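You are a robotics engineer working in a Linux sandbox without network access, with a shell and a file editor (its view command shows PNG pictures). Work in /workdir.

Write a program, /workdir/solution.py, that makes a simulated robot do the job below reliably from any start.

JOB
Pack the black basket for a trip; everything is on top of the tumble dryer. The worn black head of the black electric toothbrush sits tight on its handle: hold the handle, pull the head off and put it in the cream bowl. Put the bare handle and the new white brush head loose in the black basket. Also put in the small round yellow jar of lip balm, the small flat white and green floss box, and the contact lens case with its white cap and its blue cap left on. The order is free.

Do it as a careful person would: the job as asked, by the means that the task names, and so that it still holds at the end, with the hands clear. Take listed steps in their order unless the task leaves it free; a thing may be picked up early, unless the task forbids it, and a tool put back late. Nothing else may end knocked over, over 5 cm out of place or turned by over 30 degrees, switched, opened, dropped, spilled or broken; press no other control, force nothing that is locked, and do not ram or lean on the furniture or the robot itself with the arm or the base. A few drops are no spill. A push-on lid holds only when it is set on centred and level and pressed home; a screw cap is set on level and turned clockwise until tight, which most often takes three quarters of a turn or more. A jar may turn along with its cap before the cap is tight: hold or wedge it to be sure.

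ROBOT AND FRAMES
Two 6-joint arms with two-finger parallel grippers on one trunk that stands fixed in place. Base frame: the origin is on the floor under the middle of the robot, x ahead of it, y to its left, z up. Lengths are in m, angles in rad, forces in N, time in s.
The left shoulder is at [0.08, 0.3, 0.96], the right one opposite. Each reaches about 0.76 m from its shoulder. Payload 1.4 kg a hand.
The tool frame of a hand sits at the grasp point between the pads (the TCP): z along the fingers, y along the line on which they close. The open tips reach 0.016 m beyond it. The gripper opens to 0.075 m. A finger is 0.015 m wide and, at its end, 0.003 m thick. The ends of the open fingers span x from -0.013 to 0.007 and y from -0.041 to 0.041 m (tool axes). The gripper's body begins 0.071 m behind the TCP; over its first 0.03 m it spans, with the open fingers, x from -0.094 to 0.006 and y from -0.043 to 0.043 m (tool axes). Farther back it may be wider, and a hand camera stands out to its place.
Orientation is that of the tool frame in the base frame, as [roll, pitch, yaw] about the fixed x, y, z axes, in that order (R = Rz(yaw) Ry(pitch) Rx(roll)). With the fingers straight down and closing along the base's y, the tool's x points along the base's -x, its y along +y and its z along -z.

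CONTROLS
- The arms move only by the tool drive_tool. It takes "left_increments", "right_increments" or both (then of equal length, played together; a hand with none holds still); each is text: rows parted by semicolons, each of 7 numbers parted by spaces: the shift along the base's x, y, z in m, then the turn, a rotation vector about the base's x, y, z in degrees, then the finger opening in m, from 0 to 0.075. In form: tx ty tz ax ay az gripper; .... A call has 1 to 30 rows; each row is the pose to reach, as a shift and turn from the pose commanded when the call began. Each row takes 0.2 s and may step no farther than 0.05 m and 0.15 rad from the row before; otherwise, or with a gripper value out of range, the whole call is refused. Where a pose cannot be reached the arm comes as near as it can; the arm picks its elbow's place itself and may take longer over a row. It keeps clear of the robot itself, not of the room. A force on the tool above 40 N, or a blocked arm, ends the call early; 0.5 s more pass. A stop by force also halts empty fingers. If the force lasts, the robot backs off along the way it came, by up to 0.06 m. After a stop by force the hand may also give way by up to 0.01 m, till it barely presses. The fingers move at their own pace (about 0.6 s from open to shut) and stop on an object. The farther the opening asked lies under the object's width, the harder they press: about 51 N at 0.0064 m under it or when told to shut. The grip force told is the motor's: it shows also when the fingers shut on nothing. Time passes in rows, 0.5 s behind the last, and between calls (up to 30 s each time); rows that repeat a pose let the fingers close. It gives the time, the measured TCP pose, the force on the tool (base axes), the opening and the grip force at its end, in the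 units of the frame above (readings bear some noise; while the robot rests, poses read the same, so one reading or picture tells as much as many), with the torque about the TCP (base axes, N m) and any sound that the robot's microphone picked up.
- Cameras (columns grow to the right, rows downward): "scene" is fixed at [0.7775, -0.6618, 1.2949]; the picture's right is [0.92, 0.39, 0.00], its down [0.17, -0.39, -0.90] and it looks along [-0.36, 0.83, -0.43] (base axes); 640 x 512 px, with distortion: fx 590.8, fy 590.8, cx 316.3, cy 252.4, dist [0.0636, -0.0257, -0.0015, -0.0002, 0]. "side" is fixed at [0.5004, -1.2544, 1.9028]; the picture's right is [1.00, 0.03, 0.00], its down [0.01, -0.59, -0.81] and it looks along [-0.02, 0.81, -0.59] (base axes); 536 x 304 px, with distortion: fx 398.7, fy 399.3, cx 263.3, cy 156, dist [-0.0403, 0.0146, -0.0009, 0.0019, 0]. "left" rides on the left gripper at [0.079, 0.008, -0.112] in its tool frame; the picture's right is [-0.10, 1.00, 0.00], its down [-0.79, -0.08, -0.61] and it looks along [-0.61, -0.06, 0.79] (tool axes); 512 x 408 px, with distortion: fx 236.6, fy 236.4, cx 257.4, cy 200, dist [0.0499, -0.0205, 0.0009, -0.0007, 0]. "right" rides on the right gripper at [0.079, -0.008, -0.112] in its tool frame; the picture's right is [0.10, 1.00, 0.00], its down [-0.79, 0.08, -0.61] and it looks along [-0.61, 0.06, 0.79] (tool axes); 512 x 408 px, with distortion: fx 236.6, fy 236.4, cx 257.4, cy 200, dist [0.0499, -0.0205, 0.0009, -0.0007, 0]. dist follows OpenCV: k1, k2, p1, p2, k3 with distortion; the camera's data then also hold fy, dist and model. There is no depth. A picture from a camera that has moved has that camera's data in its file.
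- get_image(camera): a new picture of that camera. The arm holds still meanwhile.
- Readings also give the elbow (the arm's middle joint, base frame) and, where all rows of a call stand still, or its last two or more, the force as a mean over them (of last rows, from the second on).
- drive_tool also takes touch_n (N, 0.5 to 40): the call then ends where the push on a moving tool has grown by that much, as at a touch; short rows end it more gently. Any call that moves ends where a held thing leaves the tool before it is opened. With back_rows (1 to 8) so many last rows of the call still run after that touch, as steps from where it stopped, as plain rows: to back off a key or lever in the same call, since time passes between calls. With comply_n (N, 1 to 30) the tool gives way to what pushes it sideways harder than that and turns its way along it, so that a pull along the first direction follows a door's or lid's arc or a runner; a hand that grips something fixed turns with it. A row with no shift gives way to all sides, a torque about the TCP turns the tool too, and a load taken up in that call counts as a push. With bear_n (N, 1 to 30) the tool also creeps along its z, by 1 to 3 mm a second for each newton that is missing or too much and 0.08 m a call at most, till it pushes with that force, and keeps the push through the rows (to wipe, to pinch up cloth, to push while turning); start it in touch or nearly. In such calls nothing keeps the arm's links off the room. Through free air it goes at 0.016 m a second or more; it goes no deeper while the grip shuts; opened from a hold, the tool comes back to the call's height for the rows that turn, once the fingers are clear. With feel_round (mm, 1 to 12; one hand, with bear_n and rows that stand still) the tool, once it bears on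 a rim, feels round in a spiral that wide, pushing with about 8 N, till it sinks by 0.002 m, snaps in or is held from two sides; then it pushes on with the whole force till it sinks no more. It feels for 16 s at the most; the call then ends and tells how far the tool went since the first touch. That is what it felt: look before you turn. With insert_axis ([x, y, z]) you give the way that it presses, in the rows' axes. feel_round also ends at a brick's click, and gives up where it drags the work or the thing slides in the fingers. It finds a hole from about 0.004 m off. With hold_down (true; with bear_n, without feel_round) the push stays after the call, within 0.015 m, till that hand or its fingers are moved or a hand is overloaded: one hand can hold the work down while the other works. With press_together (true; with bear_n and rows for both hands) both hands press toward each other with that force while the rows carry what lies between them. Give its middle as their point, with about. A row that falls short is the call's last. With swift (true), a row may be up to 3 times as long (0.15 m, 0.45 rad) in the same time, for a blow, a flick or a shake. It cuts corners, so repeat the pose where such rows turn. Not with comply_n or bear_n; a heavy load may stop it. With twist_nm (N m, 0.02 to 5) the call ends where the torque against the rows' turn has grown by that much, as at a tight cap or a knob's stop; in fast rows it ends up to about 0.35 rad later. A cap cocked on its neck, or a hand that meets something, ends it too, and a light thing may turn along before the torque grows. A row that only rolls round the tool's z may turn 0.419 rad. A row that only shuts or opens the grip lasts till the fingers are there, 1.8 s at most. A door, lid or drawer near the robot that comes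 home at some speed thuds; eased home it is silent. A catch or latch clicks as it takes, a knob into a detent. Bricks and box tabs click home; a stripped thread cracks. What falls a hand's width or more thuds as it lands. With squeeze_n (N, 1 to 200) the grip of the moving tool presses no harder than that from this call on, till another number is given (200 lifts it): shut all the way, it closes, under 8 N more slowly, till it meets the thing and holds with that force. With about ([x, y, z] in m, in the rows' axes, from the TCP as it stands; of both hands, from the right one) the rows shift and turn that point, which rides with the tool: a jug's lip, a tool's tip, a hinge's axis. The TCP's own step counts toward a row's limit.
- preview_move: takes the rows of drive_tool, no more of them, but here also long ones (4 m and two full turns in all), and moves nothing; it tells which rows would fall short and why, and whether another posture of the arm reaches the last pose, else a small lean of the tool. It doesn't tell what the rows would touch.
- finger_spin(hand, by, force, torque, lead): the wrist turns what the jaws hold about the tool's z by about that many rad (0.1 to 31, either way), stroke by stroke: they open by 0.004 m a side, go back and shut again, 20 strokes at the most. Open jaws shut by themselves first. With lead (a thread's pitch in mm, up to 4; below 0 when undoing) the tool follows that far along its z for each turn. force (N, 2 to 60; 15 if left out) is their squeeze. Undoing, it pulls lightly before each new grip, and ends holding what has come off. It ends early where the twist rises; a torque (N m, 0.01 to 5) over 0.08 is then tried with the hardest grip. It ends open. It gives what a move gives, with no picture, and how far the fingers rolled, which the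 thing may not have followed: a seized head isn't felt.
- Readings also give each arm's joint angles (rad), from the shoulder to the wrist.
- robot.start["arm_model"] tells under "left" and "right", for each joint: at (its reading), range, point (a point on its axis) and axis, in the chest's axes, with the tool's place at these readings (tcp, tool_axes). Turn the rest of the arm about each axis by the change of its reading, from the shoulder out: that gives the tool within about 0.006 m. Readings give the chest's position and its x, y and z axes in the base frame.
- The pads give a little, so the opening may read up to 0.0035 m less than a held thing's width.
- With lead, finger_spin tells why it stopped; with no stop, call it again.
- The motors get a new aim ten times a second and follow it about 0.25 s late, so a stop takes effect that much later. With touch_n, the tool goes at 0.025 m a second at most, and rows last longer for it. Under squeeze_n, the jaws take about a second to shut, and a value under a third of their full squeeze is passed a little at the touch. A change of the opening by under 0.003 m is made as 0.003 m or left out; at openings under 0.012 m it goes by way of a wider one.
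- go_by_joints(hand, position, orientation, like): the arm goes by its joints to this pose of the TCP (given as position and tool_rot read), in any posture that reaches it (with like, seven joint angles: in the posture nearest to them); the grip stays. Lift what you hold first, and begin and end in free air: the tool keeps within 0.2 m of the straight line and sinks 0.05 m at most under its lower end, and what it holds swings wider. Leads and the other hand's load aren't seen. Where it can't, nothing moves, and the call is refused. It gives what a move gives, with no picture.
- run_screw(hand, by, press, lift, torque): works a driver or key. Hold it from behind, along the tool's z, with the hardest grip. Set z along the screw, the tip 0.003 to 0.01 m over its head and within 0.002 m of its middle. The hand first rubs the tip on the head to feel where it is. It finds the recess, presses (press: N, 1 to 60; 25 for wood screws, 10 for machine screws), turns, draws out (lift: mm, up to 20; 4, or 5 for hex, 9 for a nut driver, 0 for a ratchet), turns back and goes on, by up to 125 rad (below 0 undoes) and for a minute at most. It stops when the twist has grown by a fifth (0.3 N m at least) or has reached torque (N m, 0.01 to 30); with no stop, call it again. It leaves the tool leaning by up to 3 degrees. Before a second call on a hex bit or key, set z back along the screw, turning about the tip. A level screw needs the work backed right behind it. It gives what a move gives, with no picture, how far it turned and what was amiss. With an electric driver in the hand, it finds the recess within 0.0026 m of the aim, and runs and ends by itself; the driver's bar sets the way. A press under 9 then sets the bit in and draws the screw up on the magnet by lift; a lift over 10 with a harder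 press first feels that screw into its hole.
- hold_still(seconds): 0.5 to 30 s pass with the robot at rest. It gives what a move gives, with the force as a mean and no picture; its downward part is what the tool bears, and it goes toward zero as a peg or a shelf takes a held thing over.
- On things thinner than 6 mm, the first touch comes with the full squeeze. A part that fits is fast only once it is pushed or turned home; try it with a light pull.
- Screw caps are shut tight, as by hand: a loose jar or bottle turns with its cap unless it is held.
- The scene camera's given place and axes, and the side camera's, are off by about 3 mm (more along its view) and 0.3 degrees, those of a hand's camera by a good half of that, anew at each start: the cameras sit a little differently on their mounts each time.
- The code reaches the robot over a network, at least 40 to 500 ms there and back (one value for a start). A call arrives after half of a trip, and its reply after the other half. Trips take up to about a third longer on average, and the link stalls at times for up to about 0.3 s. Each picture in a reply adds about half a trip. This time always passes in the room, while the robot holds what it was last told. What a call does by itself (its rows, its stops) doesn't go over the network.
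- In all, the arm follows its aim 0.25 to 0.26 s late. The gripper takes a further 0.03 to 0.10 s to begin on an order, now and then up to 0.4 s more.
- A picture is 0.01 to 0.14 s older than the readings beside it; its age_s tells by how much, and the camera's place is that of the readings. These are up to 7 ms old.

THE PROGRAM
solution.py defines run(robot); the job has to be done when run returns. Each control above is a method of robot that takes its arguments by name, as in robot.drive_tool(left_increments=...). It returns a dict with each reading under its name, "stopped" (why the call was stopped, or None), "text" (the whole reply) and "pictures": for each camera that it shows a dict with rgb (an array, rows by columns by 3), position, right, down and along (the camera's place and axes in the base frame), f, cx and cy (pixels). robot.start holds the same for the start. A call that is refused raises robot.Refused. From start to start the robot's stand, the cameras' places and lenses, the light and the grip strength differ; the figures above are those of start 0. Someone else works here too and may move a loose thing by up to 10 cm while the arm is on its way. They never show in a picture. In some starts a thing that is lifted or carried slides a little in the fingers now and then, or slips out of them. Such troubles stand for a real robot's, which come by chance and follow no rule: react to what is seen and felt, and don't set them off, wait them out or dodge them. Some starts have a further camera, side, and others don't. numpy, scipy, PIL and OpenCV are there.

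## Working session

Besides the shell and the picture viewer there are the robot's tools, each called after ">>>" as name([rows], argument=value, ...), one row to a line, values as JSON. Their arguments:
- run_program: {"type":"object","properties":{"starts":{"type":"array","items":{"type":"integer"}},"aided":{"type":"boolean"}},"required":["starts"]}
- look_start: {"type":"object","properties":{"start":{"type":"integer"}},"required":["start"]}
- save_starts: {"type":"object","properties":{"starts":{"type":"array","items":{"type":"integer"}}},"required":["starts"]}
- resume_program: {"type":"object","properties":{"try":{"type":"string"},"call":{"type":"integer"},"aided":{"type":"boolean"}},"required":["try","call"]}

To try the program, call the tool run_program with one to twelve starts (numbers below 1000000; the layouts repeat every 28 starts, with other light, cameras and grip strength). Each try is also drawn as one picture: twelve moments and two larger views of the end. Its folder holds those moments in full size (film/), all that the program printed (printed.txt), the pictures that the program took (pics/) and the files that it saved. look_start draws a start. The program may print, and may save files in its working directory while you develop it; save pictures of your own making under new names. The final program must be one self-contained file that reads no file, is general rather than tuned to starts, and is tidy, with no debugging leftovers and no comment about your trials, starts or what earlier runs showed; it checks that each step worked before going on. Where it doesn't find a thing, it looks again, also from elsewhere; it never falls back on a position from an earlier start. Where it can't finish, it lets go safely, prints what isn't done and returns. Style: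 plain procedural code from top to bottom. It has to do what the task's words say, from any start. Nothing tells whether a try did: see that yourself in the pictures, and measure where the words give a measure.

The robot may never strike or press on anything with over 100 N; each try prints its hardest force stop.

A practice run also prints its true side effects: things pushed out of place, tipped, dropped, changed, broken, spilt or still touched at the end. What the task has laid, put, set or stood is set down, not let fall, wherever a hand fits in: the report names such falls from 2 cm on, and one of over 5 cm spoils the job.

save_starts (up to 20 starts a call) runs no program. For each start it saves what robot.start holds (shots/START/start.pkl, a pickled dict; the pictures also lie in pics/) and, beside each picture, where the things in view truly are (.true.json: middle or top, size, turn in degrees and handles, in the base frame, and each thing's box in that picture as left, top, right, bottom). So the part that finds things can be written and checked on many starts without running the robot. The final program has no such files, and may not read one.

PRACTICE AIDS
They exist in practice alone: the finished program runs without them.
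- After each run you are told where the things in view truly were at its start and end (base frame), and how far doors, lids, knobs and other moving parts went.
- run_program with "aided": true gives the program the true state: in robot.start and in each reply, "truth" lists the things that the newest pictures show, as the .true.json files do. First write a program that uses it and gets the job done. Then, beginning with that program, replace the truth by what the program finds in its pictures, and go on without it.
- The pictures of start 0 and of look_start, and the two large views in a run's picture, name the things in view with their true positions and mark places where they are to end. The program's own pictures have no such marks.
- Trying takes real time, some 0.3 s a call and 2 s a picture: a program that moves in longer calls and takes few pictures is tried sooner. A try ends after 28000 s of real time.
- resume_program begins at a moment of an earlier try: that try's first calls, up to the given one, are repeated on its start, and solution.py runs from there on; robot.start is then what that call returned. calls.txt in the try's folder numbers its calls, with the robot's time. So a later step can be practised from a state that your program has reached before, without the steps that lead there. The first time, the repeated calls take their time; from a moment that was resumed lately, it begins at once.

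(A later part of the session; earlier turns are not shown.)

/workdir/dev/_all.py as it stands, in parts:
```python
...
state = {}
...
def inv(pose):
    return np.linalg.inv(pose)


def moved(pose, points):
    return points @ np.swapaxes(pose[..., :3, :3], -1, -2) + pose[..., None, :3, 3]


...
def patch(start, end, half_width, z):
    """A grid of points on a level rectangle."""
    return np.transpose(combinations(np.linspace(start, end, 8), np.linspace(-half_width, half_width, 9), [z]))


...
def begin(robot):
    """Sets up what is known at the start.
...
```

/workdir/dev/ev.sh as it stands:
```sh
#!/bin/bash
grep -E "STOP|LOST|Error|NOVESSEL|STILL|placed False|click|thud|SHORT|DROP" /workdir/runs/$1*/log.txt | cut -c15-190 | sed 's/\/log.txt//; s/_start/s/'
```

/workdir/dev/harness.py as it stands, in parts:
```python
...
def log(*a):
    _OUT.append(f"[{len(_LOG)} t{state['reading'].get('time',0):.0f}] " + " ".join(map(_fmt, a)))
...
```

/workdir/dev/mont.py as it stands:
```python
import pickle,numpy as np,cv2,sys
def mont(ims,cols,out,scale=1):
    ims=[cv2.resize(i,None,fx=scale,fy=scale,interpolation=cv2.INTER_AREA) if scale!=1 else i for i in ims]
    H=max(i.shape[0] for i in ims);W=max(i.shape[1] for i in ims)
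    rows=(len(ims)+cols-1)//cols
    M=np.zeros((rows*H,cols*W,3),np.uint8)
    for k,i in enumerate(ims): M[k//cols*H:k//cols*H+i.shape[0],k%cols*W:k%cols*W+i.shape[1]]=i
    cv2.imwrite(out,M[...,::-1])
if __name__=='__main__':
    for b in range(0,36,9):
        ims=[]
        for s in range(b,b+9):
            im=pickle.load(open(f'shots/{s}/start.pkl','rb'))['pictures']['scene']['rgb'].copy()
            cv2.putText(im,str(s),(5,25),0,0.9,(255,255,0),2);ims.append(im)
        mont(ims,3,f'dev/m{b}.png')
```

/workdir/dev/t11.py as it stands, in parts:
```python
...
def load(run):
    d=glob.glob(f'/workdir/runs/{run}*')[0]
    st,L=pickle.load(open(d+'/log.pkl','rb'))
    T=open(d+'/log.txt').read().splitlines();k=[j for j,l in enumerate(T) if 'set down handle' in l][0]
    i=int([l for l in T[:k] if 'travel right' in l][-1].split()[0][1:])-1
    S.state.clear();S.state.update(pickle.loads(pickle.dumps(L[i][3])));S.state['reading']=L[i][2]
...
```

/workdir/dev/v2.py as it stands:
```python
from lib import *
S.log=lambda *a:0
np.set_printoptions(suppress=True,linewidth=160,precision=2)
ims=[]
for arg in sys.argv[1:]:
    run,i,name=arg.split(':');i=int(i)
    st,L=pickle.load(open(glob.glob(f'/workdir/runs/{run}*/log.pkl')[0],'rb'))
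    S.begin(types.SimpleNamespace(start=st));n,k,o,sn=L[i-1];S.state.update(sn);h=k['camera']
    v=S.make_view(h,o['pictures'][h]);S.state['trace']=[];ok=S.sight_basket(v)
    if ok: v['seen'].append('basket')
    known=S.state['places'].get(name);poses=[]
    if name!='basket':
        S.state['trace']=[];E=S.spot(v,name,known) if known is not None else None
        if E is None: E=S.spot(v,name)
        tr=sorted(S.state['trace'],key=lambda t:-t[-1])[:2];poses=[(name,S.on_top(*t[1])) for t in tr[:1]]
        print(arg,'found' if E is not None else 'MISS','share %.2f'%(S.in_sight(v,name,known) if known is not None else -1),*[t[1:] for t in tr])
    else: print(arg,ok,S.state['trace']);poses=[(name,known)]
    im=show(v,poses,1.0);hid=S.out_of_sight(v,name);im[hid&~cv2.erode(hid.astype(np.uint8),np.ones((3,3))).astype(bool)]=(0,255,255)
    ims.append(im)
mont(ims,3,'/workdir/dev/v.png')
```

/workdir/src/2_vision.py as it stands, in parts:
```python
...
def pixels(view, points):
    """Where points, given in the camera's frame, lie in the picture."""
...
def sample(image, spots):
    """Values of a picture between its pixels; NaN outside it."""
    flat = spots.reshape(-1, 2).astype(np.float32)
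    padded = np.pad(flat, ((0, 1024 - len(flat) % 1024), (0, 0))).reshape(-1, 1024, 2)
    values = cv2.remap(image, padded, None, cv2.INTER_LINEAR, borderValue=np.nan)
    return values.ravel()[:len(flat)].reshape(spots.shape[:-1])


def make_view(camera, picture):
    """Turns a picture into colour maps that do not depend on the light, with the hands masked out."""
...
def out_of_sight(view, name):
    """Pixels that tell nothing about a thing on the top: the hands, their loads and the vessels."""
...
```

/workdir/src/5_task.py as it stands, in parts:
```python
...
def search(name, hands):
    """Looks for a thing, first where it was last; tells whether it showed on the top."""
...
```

>>> run_program(starts=[39,38,29,31,30,32], aided=true)

```text
start 39: the program ran to its end; ended at 362 s after 224 calls; force stops 0; side effects: none; picture: runs/022_start39/film.png
truly, at the start (base frame, m): electric toothbrush middle [0.506, 0.17, 0.866], turned -90.0 degrees; lip balm jar middle [0.54, -0.08, 0.863], turned -90.0 degrees; sealed floss box middle [0.47, 0.27, 0.858], turned -90.0 degrees; contact lens case middle [0.45, -0.09, 0.856], turned 0.0 degrees; new brush head middle [0.519, -0.181, 0.856], turned 0.0 degrees; tumble dryer water tank middle [0.378, 0.258, 0.768], slid to 0.0 (shut 0.0, open 0.2); worn brush head middle [0.389, 0.17, 0.865], turned -90.0 degrees; tumble dryer start button middle [0.304, -0.185, 0.76], slid to -0.0 (shut 0.0, open 0.002); lather bowl middle [0.6, 0.27, 0.873], turned -90.0 degrees; white lens case cap middle [0.434, -0.09, 0.86], turned 0.0 degrees; blue lens case cap middle [0.466, -0.09, 0.86], turned 0.0 degrees; tumble dryer program dial middle [0.296, 0.075, 0.776], turned to 0.0 degrees (shut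 0.0, open 315.0); black brush basket middle [0.48, 0.03, 0.895], turned 0.0 degrees; blue hand towel middle [0.581, 0.535, 0.858], its own corners [[0.428, 0.434, 0.855], [0.728, 0.434, 0.854], [0.729, 0.442, 0.863], [0.431, 0.443, 0.864]], 58% lying open; tooth mug middle [0.7, -0.15, 0.898], turned -90.0 degrees
truly, at the end (base frame, m): electric toothbrush middle [0.479, 0.023, 0.884], turned 77.0 degrees; black brush basket top [0.48, 0.031, 0.853], turned 0.0 degrees; lip balm jar middle [0.529, 0.045, 0.867], turned -75.0 degrees; sealed floss box middle [0.446, 0.021, 0.862], turned -178.0 degrees; new brush head middle [0.459, 0.052, 0.869], turned 39.0 degrees; tumble dryer start button middle [0.304, -0.185, 0.76], slid to -0.0 (shut 0.0, open 0.002); worn brush head middle [0.598, 0.271, 0.883], turned -75.0 degrees; lather bowl middle [0.6, 0.268, 0.873], turned -88.0 degrees; blue hand towel middle [0.581, 0.535, 0.858], its own corners [[0.428, 0.434, 0.855], [0.728, 0.434, 0.854], [0.729, 0.442, 0.863], [0.431, 0.443, 0.864]], 58% lying open; tumble dryer program dial middle [0.296, 0.075, 0.776], turned to 0.0 degrees (shut 0.0, open 315.0); tumble dryer power button middle [0.304, -0.08, 0.76], slid to -0.0 (shut 0.0, open 0.002); black brush basket middle [0.48, 0.031, 0.895], turned 0.0 degrees
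truly, parts that move: tumble dryer water tank slides from 0 (shut) to 200 (open) mm: 0 at the start, 0 to 0 on the way, 0 at the end; tumble dryer start button slides from 0 (shut) to 2 (open) mm: -0 at the start, -0 to -0 on the way, -0 at the end; tumble dryer program dial turns from 0 (shut) to 315 (open) degrees: 0 at the start, 0 to 0 on the way, 0 at the end; washing machine program dial turns from 0 (shut) to 315 (open) degrees: 0 at the start, 0 to 0 on the way, 0 at the end; toothbrush power button slides from 0 (shut) to 3 (open) mm: -0 at the start, -0 to -0 on the way, -0 at the end; tumble dryer door turns from 0 (shut) to 130 (open) degrees: 0 at the start, 0 to 0 on the way, 0 at the end; tumble dryer power button slides from 0 (shut) to 2 (open) mm: -0 at the start, -0 to -0 on the way, -0 at the end

start 38: the program ran to its end; ended at 379 s after 253 calls; force stops 0; side effects: none; picture: runs/022_start38/film.png
truly, at the start (base frame, m): electric toothbrush middle [0.506, 0.22, 0.866], turned -90.0 degrees; black brush basket top [0.48, 0.08, 0.853], turned 0.0 degrees; lip balm jar middle [0.54, -0.03, 0.863], turned -90.0 degrees; sealed floss box middle [0.47, 0.32, 0.858], turned -90.0 degrees; new brush head middle [0.519, -0.131, 0.856], turned 0.0 degrees; worn brush head middle [0.389, 0.22, 0.865], turned -90.0 degrees; tumble dryer water tank middle [0.378, 0.308, 0.768], slid to 0.0 (shut 0.0, open 0.2); lather bowl middle [0.6, 0.32, 0.873], turned -90.0 degrees; tumble dryer program dial middle [0.296, 0.125, 0.776], turned to 0.0 degrees (shut 0.0, open 315.0); tumble dryer start button middle [0.304, -0.135, 0.76], slid to -0.0 (shut 0.0, open 0.002); black brush basket middle [0.48, 0.08, 0.895], turned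 0.0 degrees; washing machine start button middle [0.324, 0.495, 0.76], slid to -0.0 (shut 0.0, open 0.002); white lens case cap middle [0.434, -0.04, 0.86], turned 0.0 degrees; blue lens case cap middle [0.466, -0.04, 0.86], turned 0.0 degrees; blue hand towel middle [0.581, 0.585, 0.858], its own corners [[0.428, 0.484, 0.855], [0.728, 0.484, 0.854], [0.729, 0.492, 0.863], [0.431, 0.493, 0.864]], 58% lying open; tooth mug middle [0.7, -0.1, 0.898], turned -90.0 degrees
truly, at the end (base frame, m): electric toothbrush middle [0.479, 0.072, 0.884], turned -102.0 degrees; black brush basket top [0.48, 0.081, 0.853], turned 0.0 degrees; lip balm jar middle [0.532, 0.094, 0.867], turned -79.0 degrees; sealed floss box middle [0.448, 0.073, 0.862], turned -177.0 degrees; new brush head middle [0.448, 0.106, 0.87], turned -96.0 degrees; tumble dryer water tank middle [0.378, 0.308, 0.768], slid to 0.0 (shut 0.0, open 0.2); lather bowl middle [0.6, 0.32, 0.873], turned -90.0 degrees; worn brush head middle [0.608, 0.323, 0.882], turned 129.0 degrees; blue lens case cap middle [0.497, 0.105, 0.864], turned 82.0 degrees; tumble dryer program dial middle [0.296, 0.125, 0.776], turned to 0.0 degrees (shut 0.0, open 315.0); black brush basket middle [0.48, 0.081, 0.895], turned 0.0 degrees; tumble dryer start button middle [0.304, -0.135, 0.76], slid to -0.0 (shut 0.0, open 0.002); white lens case cap middle [0.493, 0.073, 0.864], turned 82.0 degrees; blue hand towel middle [0.581, 0.585, 0.858], its own corners [[0.428, 0.484, 0.855], [0.728, 0.484, 0.854], [0.729, 0.492, 0.863], [0.431, 0.493, 0.864]], 58% lying open; tumble dryer power button middle [0.304, -0.03, 0.76], slid to -0.0 (shut 0.0, open 0.002)
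truly, parts that move: tumble dryer water tank slides from 0 (shut) to 200 (open) mm: 0 at the start, 0 to 0 on the way, 0 at the end; tumble dryer program dial turns from 0 (shut) to 315 (open) degrees: 0 at the start, 0 to 0 on the way, 0 at the end; tumble dryer start button slides from 0 (shut) to 2 (open) mm: -0 at the start, -0 to -0 on the way, -0 at the end; washing machine start button slides from 0 (shut) to 2 (open) mm: -0 at the start, -0 to -0 on the way, -0 at the end; tumble dryer power button slides from 0 (shut) to 2 (open) mm: -0 at the start, -0 to -0 on the way, -0 at the end; toothbrush power button slides from 0 (shut) to 3 (open) mm: -0 at the start, -0 to -0 on the way, -0 at the end; tumble dryer door turns from 0 (shut) to 130 (open) degrees: 0 at the start, 0 to 0 on the way, 0 at the end; washing machine program dial turns from 0 (shut) to 315 (open) degrees: 0 at the start, 0 to 0 on the way, 0 at the end
Not done: the handle is not known to be in the basket.

start 29: the program ran to its end; ended at 320 s after 220 calls; force stops 0; side effects: none; picture: runs/022_start29/film.png
truly, at the start (base frame, m): electric toothbrush middle [0.506, 0.22, 0.866], turned -90.0 degrees; black brush basket top [0.48, 0.08, 0.853], turned 0.0 degrees; lip balm jar middle [0.54, -0.03, 0.863], turned -90.0 degrees; sealed floss box middle [0.47, 0.32, 0.858], turned -90.0 degrees; contact lens case middle [0.45, -0.04, 0.856], turned 0.0 degrees; new brush head middle [0.519, -0.131, 0.856], turned 0.0 degrees; worn brush head middle [0.389, 0.22, 0.865], turned -90.0 degrees; tumble dryer water tank middle [0.378, 0.308, 0.768], slid to 0.0 (shut 0.0, open 0.2); lather bowl middle [0.6, 0.32, 0.873], turned -90.0 degrees; tumble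 dryer program dial middle [0.296, 0.125, 0.776], turned to 0.0 degrees (shut 0.0, open 315.0); black brush basket middle [0.48, 0.08, 0.895], turned 0.0 degrees; washing machine start button middle [0.324, 0.495, 0.76], slid to -0.0 (shut 0.0, open 0.002); white lens case cap middle [0.434, -0.04, 0.86], turned 0.0 degrees; blue lens case cap middle [0.466, -0.04, 0.86], turned 0.0 degrees; blue hand towel middle [0.581, 0.585, 0.858], its own corners [[0.428, 0.484, 0.855], [0.728, 0.484, 0.854], [0.729, 0.492, 0.863], [0.431, 0.493, 0.864]], 58% lying open; tooth mug middle [0.7, -0.1, 0.898], turned -90.0 degrees
truly, at the end (base frame, m): electric toothbrush middle [0.485, 0.075, 0.884], turned -109.0 degrees; black brush basket top [0.48, 0.079, 0.853], turned 0.0 degrees; lip balm jar middle [0.532, 0.099, 0.867], turned -80.0 degrees; sealed floss box middle [0.445, 0.07, 0.862], turned 180.0 degrees; new brush head middle [0.455, 0.104, 0.871], turned -110.0 degrees; tumble dryer water tank middle [0.378, 0.308, 0.768], slid to 0.0 (shut 0.0, open 0.2); lather bowl middle [0.6, 0.32, 0.873], turned -90.0 degrees; worn brush head middle [0.615, 0.319, 0.882], turned 178.0 degrees; tumble dryer start button middle [0.304, -0.135, 0.76], slid to -0.0 (shut 0.0, open 0.002); tumble dryer program dial middle [0.296, 0.125, 0.776], turned to 0.0 degrees (shut 0.0, open 315.0); blue lens case cap middle [0.493, 0.099, 0.864], turned 84.0 degrees; black brush basket middle [0.48, 0.079, 0.895], turned 0.0 degrees; white lens case cap middle [0.49, 0.067, 0.864], turned 84.0 degrees; blue hand towel middle [0.581, 0.585, 0.858], its own corners [[0.428, 0.484, 0.855], [0.728, 0.484, 0.854], [0.729, 0.492, 0.863], [0.431, 0.493, 0.864]], 58% lying open
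truly, parts that move: tumble dryer water tank slides from 0 (shut) to 200 (open) mm: 0 at the start, 0 to 0 on the way, 0 at the end; tumble dryer program dial turns from 0 (shut) to 315 (open) degrees: 0 at the start, 0 to 0 on the way, 0 at the end; washing machine start button slides from 0 (shut) to 2 (open) mm: -0 at the start, -0 to -0 on the way, -0 at the end; tumble dryer power button slides from 0 (shut) to 2 (open) mm: -0 at the start, -0 to -0 on the way, -0 at the end; toothbrush power button slides from 0 (shut) to 3 (open) mm: -0 at the start, -0 to -0 on the way, -0 at the end; tumble dryer door turns from 0 (shut) to 130 (open) degrees: 0 at the start, 0 to 0 on the way, 0 at the end; washing machine program dial turns from 0 (shut) to 315 (open) degrees: 0 at the start, 0 to 0 on the way, 0 at the end; tumble dryer start button slides from 0 (shut) to 2 (open) mm: -0 at the start, -0 to -0 on the way, -0 at the end

start 31: the program ran to its end; ended at 336 s after 218 calls; force stops 0; side effects: none; picture: runs/022_start31/film.png
truly, at the start (base frame, m): electric toothbrush middle [0.556, 0.12, 0.866], turned -90.0 degrees; black brush basket top [0.53, -0.02, 0.853], turned 0.0 degrees; lip balm jar middle [0.59, -0.13, 0.863], turned -90.0 degrees; sealed floss box middle [0.52, 0.22, 0.858], turned -90.0 degrees; contact lens case middle [0.5, -0.14, 0.856], turned 0.0 degrees; new brush head middle [0.569, -0.231, 0.856], turned 0.0 degrees; tumble dryer start button middle [0.354, -0.235, 0.76], slid to -0.0 (shut 0.0, open 0.002); tumble dryer water tank middle [0.428, 0.208, 0.768], slid to 0.0 (shut 0.0, open 0.2); washing machine start button middle [0.374, 0.395, 0.76], slid to -0.0 (shut 0.0, open 0.002);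 white lens case cap middle [0.484, -0.14, 0.86], turned 0.0 degrees; worn brush head middle [0.439, 0.12, 0.865], turned -90.0 degrees; blue lens case cap middle [0.516, -0.14, 0.86], turned 0.0 degrees; tumble dryer power button middle [0.354, -0.13, 0.76], slid to -0.0 (shut 0.0, open 0.002); washing machine power button middle [0.374, 0.5, 0.76], slid to -0.0 (shut 0.0, open 0.002); lather bowl middle [0.65, 0.22, 0.873], turned -90.0 degrees; blue hand towel middle [0.631, 0.485, 0.858], its own corners [[0.478, 0.384, 0.855], [0.778, 0.384, 0.854], [0.779, 0.392, 0.863], [0.481, 0.393, 0.864]], 58% lying open
truly, at the end (base frame, m): electric toothbrush middle [0.529, -0.029, 0.884], turned 77.0 degrees; black brush basket top [0.53, -0.02, 0.853], turned 0.0 degrees; lip balm jar middle [0.579, -0.008, 0.867], turned -71.0 degrees; sealed floss box middle [0.506, -0.031, 0.862], turned -179.0 degrees; new brush head middle [0.502, 0.008, 0.869], turned -30.0 degrees; tumble dryer start button middle [0.354, -0.235, 0.76], slid to -0.0 (shut 0.0, open 0.002); tumble dryer power button middle [0.354, -0.13, 0.76], slid to -0.0 (shut 0.0, open 0.002); blue hand towel middle [0.631, 0.485, 0.858], its own corners [[0.478, 0.384, 0.855], [0.778, 0.384, 0.854], [0.779, 0.392, 0.863], [0.481, 0.393, 0.864]], 58% lying open; lather bowl middle [0.65, 0.22, 0.873], turned -90.0 degrees; worn brush head middle [0.664, 0.218, 0.883], turned 131.0 degrees; black brush basket middle [0.53, -0.02, 0.895], turned 0.0 degrees; blue lens case cap middle [0.542, -0.001, 0.864], turned 90.0 degrees
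truly, parts that move: tumble dryer start button slides from 0 (shut) to 2 (open) mm: -0 at the start, -0 to -0 on the way, -0 at the end; tumble dryer water tank slides from 0 (shut) to 200 (open) mm: 0 at the start, 0 to 0 on the way, 0 at the end; washing machine start button slides from 0 (shut) to 2 (open) mm: -0 at the start, -0 to -0 on the way, -0 at the end; tumble dryer power button slides from 0 (shut) to 2 (open) mm: -0 at the start, -0 to -0 on the way, -0 at the end; washing machine power button slides from 0 (shut) to 2 (open) mm: -0 at the start, -0 to -0 on the way, -0 at the end; tumble dryer program dial turns from 0 (shut) to 315 (open) degrees: 0 at the start, 0 to 0 on the way, 0 at the end; toothbrush power button slides from 0 (shut) to 3 (open) mm: -0 at the start, -0 to -0 on the way, -0 at the end; washing machine program dial turns from 0 (shut) to 315 (open) degrees: 0 at the start, 0 to 0 on the way, 0 at the end

start 30: the program ran to its end; ended at 345 s after 234 calls; force stops 0; side effects: none; picture: runs/022_start30/film.png
truly, at the start (base frame, m): electric toothbrush middle [0.506, 0.17, 0.866], turned -90.0 degrees; lip balm jar middle [0.54, -0.08, 0.863], turned -90.0 degrees; sealed floss box middle [0.47, 0.27, 0.858], turned -90.0 degrees; contact lens case middle [0.45, -0.09, 0.856], turned 0.0 degrees; new brush head middle [0.519, -0.181, 0.856], turned 0.0 degrees; tumble dryer water tank middle [0.378, 0.258, 0.768], slid to 0.0 (shut 0.0, open 0.2); worn brush head middle [0.389, 0.17, 0.865], turned -90.0 degrees; tumble dryer start button middle [0.304, -0.185, 0.76], slid to -0.0 (shut 0.0, open 0.002); lather bowl middle [0.6, 0.27, 0.873], turned -90.0 degrees; washing machine start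 button middle [0.324, 0.445, 0.76], slid to -0.0 (shut 0.0, open 0.002); white lens case cap middle [0.434, -0.09, 0.86], turned 0.0 degrees; blue lens case cap middle [0.466, -0.09, 0.86], turned 0.0 degrees; tumble dryer program dial middle [0.296, 0.075, 0.776], turned to 0.0 degrees (shut 0.0, open 315.0); black brush basket middle [0.48, 0.03, 0.895], turned 0.0 degrees; blue hand towel middle [0.581, 0.535, 0.858], its own corners [[0.428, 0.434, 0.855], [0.728, 0.434, 0.854], [0.729, 0.442, 0.863], [0.431, 0.443, 0.864]], 58% lying open; tooth mug middle [0.7, -0.15, 0.898], turned -90.0 degrees
truly, at the end (base frame, m): electric toothbrush middle [0.481, 0.021, 0.884], turned 81.0 degrees; black brush basket top [0.48, 0.03, 0.853], turned 0.0 degrees; lip balm jar middle [0.532, 0.045, 0.867], turned -80.0 degrees; sealed floss box middle [0.441, 0.02, 0.862], turned -178.0 degrees; new brush head middle [0.456, 0.049, 0.871], turned -55.0 degrees; tumble dryer water tank middle [0.378, 0.258, 0.768], slid to 0.0 (shut 0.0, open 0.2); tumble dryer start button middle [0.304, -0.185, 0.76], slid to -0.0 (shut 0.0, open 0.002); worn brush head middle [0.601, 0.271, 0.882], turned -134.0 degrees; lather bowl middle [0.601, 0.266, 0.873], turned -102.0 degrees; blue hand towel middle [0.581, 0.535, 0.858], its own corners [[0.428, 0.434, 0.855], [0.728, 0.434, 0.854], [0.729, 0.442, 0.863], [0.431, 0.443, 0.864]], 58% lying open; tumble dryer program dial middle [0.296, 0.075, 0.776], turned to 0.0 degrees (shut 0.0, open 315.0); blue lens case cap middle [0.489, 0.048, 0.864], turned 84.0 degrees; tumble dryer power button middle [0.304, -0.08, 0.76], slid to -0.0 (shut 0.0, open 0.002); black brush basket middle [0.48, 0.03, 0.895], turned 0.0 degrees; white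 lens case cap middle [0.486, 0.017, 0.864], turned 84.0 degrees; tooth mug middle [0.7, -0.15, 0.898], turned -90.0 degrees
truly, parts that move: tumble dryer water tank slides from 0 (shut) to 200 (open) mm: 0 at the start, 0 to 0 on the way, 0 at the end; tumble dryer start button slides from 0 (shut) to 2 (open) mm: -0 at the start, -0 to -0 on the way, -0 at the end; washing machine start button slides from 0 (shut) to 2 (open) mm: -0 at the start, -0 to -0 on the way, -0 at the end; tumble dryer program dial turns from 0 (shut) to 315 (open) degrees: 0 at the start, 0 to 0 on the way, 0 at the end; washing machine program dial turns from 0 (shut) to 315 (open) degrees: 0 at the start, 0 to 0 on the way, 0 at the end; toothbrush power button slides from 0 (shut) to 3 (open) mm: -0 at the start, -0 to -0 on the way, -0 at the end; tumble dryer door turns from 0 (shut) to 130 (open) degrees: 0 at the start, 0 to 0 on the way, 0 at the end; tumble dryer power button slides from 0 (shut) to 2 (open) mm: -0 at the start, -0 to -0 on the way, -0 at the end

start 32: the program ran to its end; ended at 412 s after 259 calls; force stops 0; side effects: none; picture: runs/022_start32/film.png
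truly, at the start (base frame, m): electric toothbrush middle [0.506, 0.22, 0.866], turned -90.0 degrees; black brush basket top [0.48, 0.08, 0.853], turned 0.0 degrees; lip balm jar middle [0.54, -0.03, 0.863], turned -90.0 degrees; sealed floss box middle [0.47, 0.32, 0.858], turned -90.0 degrees; contact lens case middle [0.45, -0.04, 0.856], turned 0.0 degrees; new brush head middle [0.519, -0.131, 0.856], turned 0.0 degrees; worn brush head middle [0.389, 0.22, 0.865], turned -90.0 degrees; tumble dryer water tank middle [0.378, 0.308, 0.768], slid to 0.0 (shut 0.0, open 0.2); lather bowl middle [0.6, 0.32, 0.873], turned -90.0 degrees; tumble dryer start button middle [0.304, -0.135, 0.76], slid to -0.0 (shut 0.0, open 0.002); tumble dryer program dial middle [0.296, 0.125, 0.776], turned to 0.0 degrees (shut 0.0, open 315.0); washing machine start button middle [0.324, 0.495, 0.76], slid to -0.0 (shut 0.0, open 0.002); black brush basket middle [0.48, 0.08, 0.895], turned 0.0 degrees; white lens case cap middle [0.434, -0.04, 0.86], turned 0.0 degrees; blue lens case cap middle [0.466, -0.04, 0.86], turned 0.0 degrees; tumble dryer power button middle [0.304, -0.03, 0.76], slid to -0.0 (shut 0.0, open 0.002)
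truly, at the end (base frame, m): electric toothbrush middle [0.473, 0.065, 0.884], turned 81.0 degrees; black brush basket top [0.478, 0.079, 0.853], turned 1.0 degrees; lip balm jar middle [0.523, 0.1, 0.867], turned -82.0 degrees; sealed floss box middle [0.447, 0.07, 0.862], turned -178.0 degrees; new brush head middle [0.43, 0.097, 0.88], turned -39.0 degrees; tumble dryer water tank middle [0.378, 0.308, 0.768], slid to 0.0 (shut 0.0, open 0.2); lather bowl middle [0.6, 0.32, 0.873], turned -91.0 degrees; worn brush head middle [0.614, 0.328, 0.881], turned -117.0 degrees; tumble dryer start button middle [0.304, -0.135, 0.76], slid to -0.0 (shut 0.0, open 0.002); tumble dryer program dial middle [0.296, 0.125, 0.776], turned to 0.0 degrees (shut 0.0, open 315.0); blue lens case cap middle [0.483, 0.099, 0.864], turned 101.0 degrees; black brush basket middle [0.478, 0.079, 0.895], turned 1.0 degrees; white lens case cap middle [0.489, 0.068, 0.864], turned 101.0 degrees; blue hand towel middle [0.581, 0.585, 0.858], its own corners [[0.428, 0.484, 0.855], [0.728, 0.484, 0.854], [0.729, 0.492, 0.863], [0.431, 0.493, 0.864]], 58% lying open; tumble dryer power button middle [0.304, -0.03, 0.76], slid to -0.0 (shut 0.0, open 0.002)
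truly, parts that move: tumble dryer water tank slides from 0 (shut) to 200 (open) mm: 0 at the start, 0 to 0 on the way, 0 at the end; tumble dryer start button slides from 0 (shut) to 2 (open) mm: -0 at the start, -0 to -0 on the way, -0 at the end; tumble dryer program dial turns from 0 (shut) to 315 (open) degrees: 0 at the start, 0 to 0 on the way, 0 at the end; washing machine start button slides from 0 (shut) to 2 (open) mm: -0 at the start, -0 to -0 on the way, -0 at the end; tumble dryer power button slides from 0 (shut) to 2 (open) mm: -0 at the start, -0 to -0 on the way, -0 at the end; toothbrush power button slides from 0 (shut) to 3 (open) mm: -0 at the start, -0 to -0 on the way, -0 at the end; tumble dryer door turns from 0 (shut) to 130 (open) degrees: 0 at the start, 0 to 0 on the way, 0 at the end
```

```bash
cd /workdir && dev/ev.sh 022; grep -B1 -A22 "set down handle" runs/022_start38/log.txt | cut -c1-190; echo;  grep -B1 -A34 "set down handle" runs/022_start32/log.txt | cut -c1-190; grep -A18 "plan worn" runs/022_start30/log.txt | cut -c1-190 | head -12
```

```text
022s29:[186 t273] SHORT right hand out of reach, approached as far as the arm can: row 2 (row 2: the arm is stretched; short by 0.003 m and 0.05
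022s29:[187 t274] SHORT right hand out of reach, approached as far as the arm can: row 2 (row 2: the arm is stretched; short by 0.008 m and 0.03
022s30:[167 t254] placed False <-0.001,-0.009,0.061|-95,11,17> miss [0.0003,0.0034,-0.0223] [-12.8, 0.2, 2.1] 0.0208
022s30:[173 t259] NOVESSEL
022s32:[189 t310] SHORT right hand out of reach, approached as far as the arm can: row 2 (row 2: the arm is stretched; short by 0.014 m and 0.0 
022s38:[219 t319] STILL OUT handle (0.614,0.427,0.850|-180,t0)
022s39:[164 t270] NOVESSEL
[176 t259] travel right 14 margin 0.0030 top 0.9305
[180 t266] set down handle (-0.088,0.183,0.000|-111,t0) [-0.005,-0.0061,-0.0072] 0.0207
[182 t267] peek right  |baske 3,3,1 |bowl -3,10 ||held handl 3,6,7 y8 t3/91 foot0.847
[186 t271] down True 0.0077 miss [-0.0011,-0.0019,-0.0064] [-2.8, -3.7, 1.3] press 0.0071
[188 t272] peek right  |baske 3,3,1 |bowl -3,10
[189 t274] gap 0.0269 60.4
[189 t274] plan handle right [-0.0007,-0.0034,0.0189] [-47.,40.,1.,7.] 0.0116
[189 t274] travel right 21 margin 0.0030 top 0.9978
[191 t280] look right  |baske 4,2,1 |mug 16,-1 |bowl 3,4 ||held handl 5,3,2 y-103 t21/86 foot0.944
[197 t287] placed True <-0.011,-0.003,0.049|-5,40,1> miss [-0.0013,0.0002,-0.0028] [-5.6, -6.4, -0.2] 0.0077
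[198 t287] peek right  |baske 4,2,1 |bowl 3,4 ||held handl 5,4,1 y-5 t17/90 foot0.877
[205 t295] peek right  |baske 4,2,1 |bowl 3,4
[205 t295] travel left 7 margin 0.0100 top 1.04
[207 t297] look left  |baske 3,3,1 |bowl 7,8
[207 t297] travel left 8 margin 0.0100 top 1.041
[209 t300] look left  |baske 2,4,1 |bowl 1,8
[209 t300] travel left 10 margin 0.0100 top 1.011
[211 t303] look left  |baske 2,4,1 |bowl 2,9 |handl 135,355,-168
[211 t303] travel left 10 margin 0.0100 top 1.02
[212 t306] travel right 18 margin 0.0096 top 1.04
[214 t311] look right  |baske 3,7,1
[214 t311] travel right 8 margin 0.0100 top 1.047
[216 t313] look right  |baske 3,7,1
[216 t313] travel right 10 margin 0.0100 top 1.012

[179 t299] travel right 11 margin 0.0001 top 0.9009
[183 t305] set down handle (-0.075,0.176,0.000|-117,t0) [-0.0024,-0.0051,-0.006] 0.0120
[185 t306] peek right  |baske 2,-7,-2 |bowl 11,-2 ||held handl 3,-7,3 y115 t2/93 foot0.849
[188 t310] down False 0.0232 miss [-0.0045,-0.0087,-0.0216] [-0.5, -1.3, 0.9] press 0.0271
[189 t310] SHORT right hand out of reach, approached as far as the arm can: row 2 (row 2: the arm is stretched; short by 0.014 m and 0.0 
[191 t315] pick handle -0.0101 -inf
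[191 t315] travel right 30 margin 0.0100 top 1.02
[193 t322] grasp handle left <0.406,0.249,0.867|62,21,-2>
[193 t322] travel left 16 margin 0.0070 top 1.021
[195 t326] look left  |bowl 13,-3 |handl 2,-4,-1
[198 t331] down True -0.0011 miss [0.0005,-0.0003,0.0012] [2.4, -1.0, 4.5] press 0.0081
[200 t332] peek left  |baske 2,-7,-2 |bowl 13,-3
[201 t334] gap 0.0269 53.8
[201 t334] plan handle left [-0.0013,-0.0076,0.0395] [20.,22.,-4.,1.] 0.0023
[201 t334] travel left 20 margin 0.0030 top 0.9859
[203 t340] look left  |baske 3,-7,-2 |bowl 9,-13 ||held handl 3,-7,-1 y-2 t3/90 foot0.952
[209 t347] placed True <-0.008,-0.006,0.060|-8,22,-4> miss [0.0004,-0.0002,0.0018] [0.4, -0.9, -0.1] 0.0012
[210 t347] peek left  |baske 3,-7,-2 |bowl 9,-13 ||held handl 2,-6,-2 y-1 t3/90 foot0.886
[215 t352] peek left  |baske 3,-7,-2 |bowl 9,-13 ||held handl 2,-7,-2 y-3 t4/89 foot0.956
[215 t352] plan handle left [-0.0015,-0.0056,0.0394] [19.,22.,-2.,17.] 0.0000
[215 t352] travel left 7 margin 0.0030 top 0.9936
[217 t356] look left  |baske 3,-7,-2 |mug 11,-22 |bowl 8,-13 ||held handl 2,-7,-2 y-16 t15/77 foot0.947
[223 t363] placed True <-0.007,-0.005,0.062|-8,22,-1> miss [-0.0014,0.0009,-0.0009] [2.1, -0.7, 0.0] -0.0006
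[224 t363] peek left  |baske 3,-7,-2 |bowl 8,-13 ||held handl 3,-6,-2 y-1 t1/90 foot0.889
[229 t368] peek left  |baske 3,-7,-2 |bowl 8,-13 ||held handl 2,-7,-2 y-17 t17/75 foot0.955
[229 t368] plan handle left [-0.0007,-0.005,0.0361] [21.,24.,-1.,6.] 0.0118
[229 t368] travel left 5 margin 0.0007 top 0.9934
[231 t371] look left  |baske 3,-7,-2 |mug 14,-25 |bowl 9,-14 ||held handl 3,-7,-3 y-11 t8/83 foot0.953
[237 t378] placed True <-0.006,-0.004,0.059|-7,24,-1> miss [-0.0012,0.0003,0.0014] [-1.3, 0.1, -0.1] -0.0010
[238 t378] peek left  |baske 3,-7,-2 |bowl 9,-14 ||held handl 3,-5,-3 y-4 t3/88 foot0.884
[245 t386] peek left  |baske 3,-7,-2 |bowl 9,-14
[245 t386] travel left 13 margin 0.0057 top 1.04
[247 t390] look left  |baske 4,-8,-2 |bowl 11,-11
[247 t390] travel left 8 margin 0.0100 top 1.041
[249 t393] look left  |baske 5,-9,-2 |bowl 12,-13
[249 t393] travel left 10 margin 0.0100 top 1.01
[161 t244] plan worn head left [-0.0003,0.0023,0.0154] [-92.,10.,14.,6.] 0.0255
[161 t244] travel left 13 margin 0.0016 top 0.9317
[163 t249] look left  |bowl 2,7 ||held worn  6,9,1 y-32 t29/74 foot0.915 ||held handl 5,3,1 y98 t6/100 foot0.849
[167 t254] placed False <-0.001,-0.009,0.061|-95,11,17> miss [0.0003,0.0034,-0.0223] [-12.8, 0.2, 2.1] 0.0208
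[168 t254] peek left  |baske 4,-2,0 |bowl 1,8 ||held worn  7,13,-1 y-34 t26/75 foot0.89 ||held handl 5,3,1 y98 t6/100 foot0.85
[171 t256] peek left  |baske 4,-2,0 |bowl 2,9 ||held worn  7,11,1 y-41 t27/73 foot0.892 ||held handl 5,3,1 y98 t6/100 foot0.85
[171 t256] plan worn head left [0.0079,0.0037,0.0098] [-105.,4.,14.,7.] 0.0047
[171 t256] travel left 5 margin 0.0030 top 0.9347
[173 t259] look left  ||held worn  7,7,1 y-37 t35/68 foot0.915 ||held handl 5,4,1 y98 t6/100 foot0.85
[173 t259] NOVESSEL
[173 t259] travel left 19 margin 0.0030 top 0.9925
[175 t264] look left  |baske 5,-1,0 |bowl 4,4 ||held worn  1,10,-0 y-71 t17/77 foot0.971 ||held handl 5,4,1 y98 t6/100 foot0.85
```

```bash
cd /workdir/dev && cat calls.py | head -20; python calls.py 022_start32 181 191 | cut -c1-260; grep -A14 "STILL OUT" ../runs/022_start38/log.txt | cut -c1-170; python v2.py "022_start38:210:handle" | tail -8
```

```text
from lib import *
run,a,b=sys.argv[1],int(sys.argv[2]),int(sys.argv[3])
st,L=pickle.load(open(glob.glob(f'/workdir/runs/{run}*/log.pkl')[0],'rb'))
np.set_printoptions(suppress=True,linewidth=200,precision=1)
for i in range(a-1,min(b,len(L))):
    n,k,o,sn=L[i]
    if n!='drive_tool': print(i+1,n);continue
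    for h in S.HANDS:
        if h+'_increments' not in k: continue
        rows=[np.array(r.split(),float) for r in k[h+'_increments'].split(';')]
        S.state.update(sn);p0=S.read_pose(h);S.state['reading']=o;p1=S.read_pose(h)
        c=L[i+1][3]['commanded'][h] if i+1<len(L) else p1
        print(i+1,h[0],f"t{o['time']}",len(rows),'ask',rows[-1][:3]*1e3,'went',S.difference(p0,p1)[:3]*1e3,'lag',S.difference(p1,c)*np.repeat([1e3,57.3],3),'F',o[h+'_contact_force'],'g',o[h+'_finger_gap'],o[h+'_finger_force'],'q3',o[h+'_joint angles'][3],{x:k[x] for x in k if 'incr' not in x} or '',(o['stopped'] or '')[8:30])
181 r t303.2 2 ask [  4.7   1.9 -11.6] went [  4.4   5.4 -12.2] lag [ 5.  -1.5  4.   0.6 -0.7 -0.3] F [3.2, 6.0, 1.8] g 0.0269 53.8 q3 0.841  
182 r t304.1 1 ask [ 0.3 -3.4 -9.4] went [ 2.7  1.5 -2.6] lag [ 2.6 -6.4 -2.7 -1.2  0.3 -0.1] F [0.7, 1.1, 0.4] g 0.0269 54.0 q3 0.885  
183 r t305.1 1 ask [-2.4 -4.9 -9.8] went [-0.1 -0.1 -0.5] lag [  0.4 -11.3 -12.   -2.9   1.3  -0.3] F [0.6, 3.6, 0.8] g 0.0269 54.1 q3 0.89  
184 r t306.3 1 ask [-0.4 11.3 12. ] went [-0.6 -0.3  1.6] lag [ 0.6  0.3 -1.6  0.1 -0.1  0. ] F [3.1, 7.3, 0.2] g 0.0269 53.9 q3 0.885  
185 get_image
186 r t308.1 2 ask [0. 0. 0.] went [-0.2  0.  -0.4] lag [ 0.8  0.3 -1.2  0.1 -0.1  0. ] F [-0.3, 0.7, 0.1] g 0.0429 0.1 q3 0.885  
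187 r t309.1 1 ask [-0.9 -0.7  3.8] went [ 1.1 -0.2 12.6] lag [ -1.2  -0.2 -10.   -1.    0.1   0. ] F [0.6, 1.3, 0.9] g 0.0429 0.2 q3 0.796  
188 r t310.4 2 ask [ -4.1  -2.  -11.6] went [0.3 6.6 5.5] lag [ -5.6  -8.8 -27.1  -3.8   1.6   0.2] F [-0.5, -1.3, 0.9] g 0.0429 0.2 q3 0.389  
189 r t311.5 2 ask [ 0.   0.  28.1] went [ -5.4 -10.3  -6.5] lag [0. 0. 0. 0. 0. 0.] F [-0.1, -0.8, 0.7] g 0.0429 0.1 q3 0.305  
190 r t312.9 2 ask [0. 0. 0.] went [-0.4 -1.2 -9. ] lag [ 0.4  1.2  9.   0.7 -0.3  0. ] F [0.2, 1.0, -0.4] g 0.053 0.1 q3 0.354  
191 r t314.6 5 ask [-23.6 -22.9  47.7] went [-22.5 -21.5  44.5] lag [-0.7 -0.2 12.2  0.9 -0.2 -0.4] F [6.8, 11.4, 2.0] g 0.053 0.0 q3 0.723  
[219 t319] STILL OUT handle (0.614,0.427,0.850|-180,t0)
[219 t319] pick handle -0.0276 -inf
[219 t319] grasp handle left <0.607,0.428,0.869|0,28,-3>
[219 t319] travel left 15 margin 0.0030 top 1.016
[221 t323] look left  |bowl -10,24
[221 t323] travel left 10 margin 0.0030 top 0.9948
[223 t326] look left  |bowl -9,18
[223 t326] travel left 14 margin 0.0100 top 1.04
[225 t331] look left  |baske 3,7,1 |bowl 6,11
[225 t331] travel left 8 margin 0.0100 top 1.039
[227 t333] look left  |baske 2,8,1 |bowl -2,11
[227 t333] travel left 10 margin 0.0100 top 1.009
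[229 t336] look left  |baske 3,8,1 |mug 11,8 |bowl 2,14
[229 t336] travel left 10 margin 0.0100 top 1.04
[231 t340] look left  |baske 3,8,1 |bowl -4,8Traceback (most recent call last):
  File "/workdir/dev/v2.py", line 8, in <module>
    S.begin(types.SimpleNamespace(start=st));n,k,o,sn=L[i-1];S.state.update(sn);h=k['camera']
                                                                                  ~^^^^^^^^^^
KeyError: 'camera'
```

```bash
cd /workdir/dev && cat v2.py; python v2.py "022_start38:211:handle" | tail -8
```

```text
from lib import *
S.log=lambda *a:0
np.set_printoptions(suppress=True,linewidth=160,precision=2)
ims=[]
for arg in sys.argv[1:]:
    run,i,name=arg.split(':');i=int(i)
    st,L=pickle.load(open(glob.glob(f'/workdir/runs/{run}*/log.pkl')[0],'rb'))
    S.begin(types.SimpleNamespace(start=st));n,k,o,sn=L[i-1];S.state.update(sn);h=k['camera']
    v=S.make_view(h,o['pictures'][h]);S.state['trace']=[];ok=S.sight_basket(v)
    if ok: v['seen'].append('basket')
    known=S.state['places'].get(name);poses=[]
    if name!='basket':
        S.state['trace']=[];E=S.spot(v,name,known) if known is not None else None
        if E is None: E=S.spot(v,name)
        tr=sorted(S.state['trace'],key=lambda t:-t[-1])[:2];poses=[(name,S.on_top(*t[1])) for t in tr[:1]]
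        print(arg,'found' if E is not None else 'MISS','share %.2f'%(S.in_sight(v,name,known) if known is not None else -1),*[t[1:] for t in tr])
    else: print(arg,ok,S.state['trace']);poses=[(name,known)]
    im=show(v,poses,1.0);hid=S.out_of_sight(v,name);im[hid&~cv2.erode(hid.astype(np.uint8),np.ones((3,3))).astype(bool)]=(0,255,255)
    ims.append(im)
mont(ims,3,'/workdir/dev/v.png')
022_start38:211:handle found share -1.00 (array([0.61, 0.43, 3.15]), array([0.82]), array([1.]), array([0.4, 0.4, 0. ]), np.float64(1.2169013846088463)) (array([0.62, 0.43, 0.  ]), array([0.46]), array([1.]), array([0.4, 0.4, 0. ]), np.float64(0.8637680921001711))
```

View /workdir/dev/v.png

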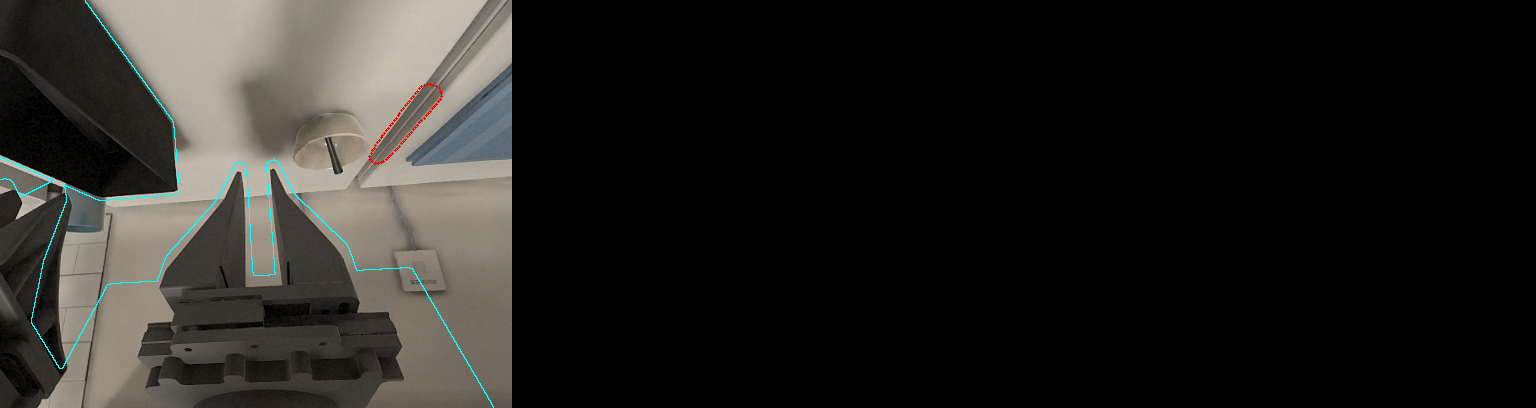

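```bash
cd /workdir/dev && cat > t12.py <<'E'
from lib import *
import re
S.log=lambda *a:0
np.set_printoptions(suppress=True,linewidth=160,precision=2)
P=S.patch(-0.055,0.055,0.007,S.HANDLE_AXIS)
out=[]
for d in sorted(glob.glob('/workdir/runs/01[4-9]*')+glob.glob('/workdir/runs/02*')):
    T=[l for l in open(d+'/log.txt') if re.search(r'\] look .*\|(handl|tooth) ',l.split('||')[0])]
    if not T: continue
    st,L=pickle.load(open(d+'/log.pkl','rb'));S.begin(types.SimpleNamespace(start=st))
    for l in T:
        i=int(l.split()[0][1:]);name='handle' if '|handl' in l.split('||')[0] else 'toothbrush'
        if i>=len(L): continue
        n,k,o,sn=L[i-1];S.state.update(L[i][3]);S.state['reading']=o
        if name not in S.state['places']: continue
        h=k['camera'];v=S.make_view(h,o['pictures'][h]);hid=S.out_of_sight(v,name)
        val=S.sample(np.where(hid,np.nan,v['light']).astype(np.float32),S.pixels(v,S.moved(S.inv(v['camera'])@S.state['places'][name],P)))
        val=val[np.isfinite(val)]
        if len(val)>36: out.append((np.mean(val<0.45),np.mean(val<0.26),np.median(val),d[-11:],i,name))
out.sort()
print(len(out))
for o in out[:14]: print('%.2f %.2f %.2f'%o[:3],*o[3:])
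E
python t12.py
```

```text
Traceback (most recent call last):
  File "/workdir/dev/t12.py", line 16, in <module>
    h=k['camera'];v=S.make_view(h,o['pictures'][h]);hid=S.out_of_sight(v,name)
                    ~~~~~~~~~~~^^^^^^^^^^^^^^^^^^^^
  File "/workdir/dev/_all.py", line 388, in make_view
    view["camera"] = correction(camera, read_angles(camera), joint_errors(camera)) @ read
                                        ~~~~~~~~~~~^^^^^^^^
  File "/workdir/dev/_all.py", line 276, in read_angles
    return np.array(state["reading"][hand + "_joint angles"])[JOINTS]
                    ~~~~~~~~~~~~~~~~^^^^^^^^^^^^^^^^^^^^^^^^
KeyError: 'left_joint angles'
```

```bash
cd /workdir/dev && sed -i "s/S.state.update(L\[i\]\[3\]);S.state\['reading'\]=o/S.state.update(L[i][3]);S.state['reading']=sn['reading']/" t12.py && python t12.py
```

```text
204
0.36 0.00 0.46 022_start38 211 handle
0.67 0.36 0.34 015_start23 288 handle
0.75 0.38 0.32 015_start24 275 handle
0.76 0.44 0.29 014_start19 195 handle
0.83 0.53 0.25 019_start30 201 handle
0.85 0.50 0.26 019_start29 194 handle
0.86 0.49 0.26 019_start30 203 handle
0.90 0.78 0.17 019_start31 149 toothbrush
0.92 0.64 0.19 021_start37 180 handle
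0.92 0.73 0.17 022_start38 146 toothbrush
0.93 0.90 0.15 020_start35 17 toothbrush
0.93 0.76 0.16 022_start29 147 toothbrush
0.93 0.64 0.21 021_start37 174 handle
0.93 0.88 0.13 015_start22 218 toothbrush
```

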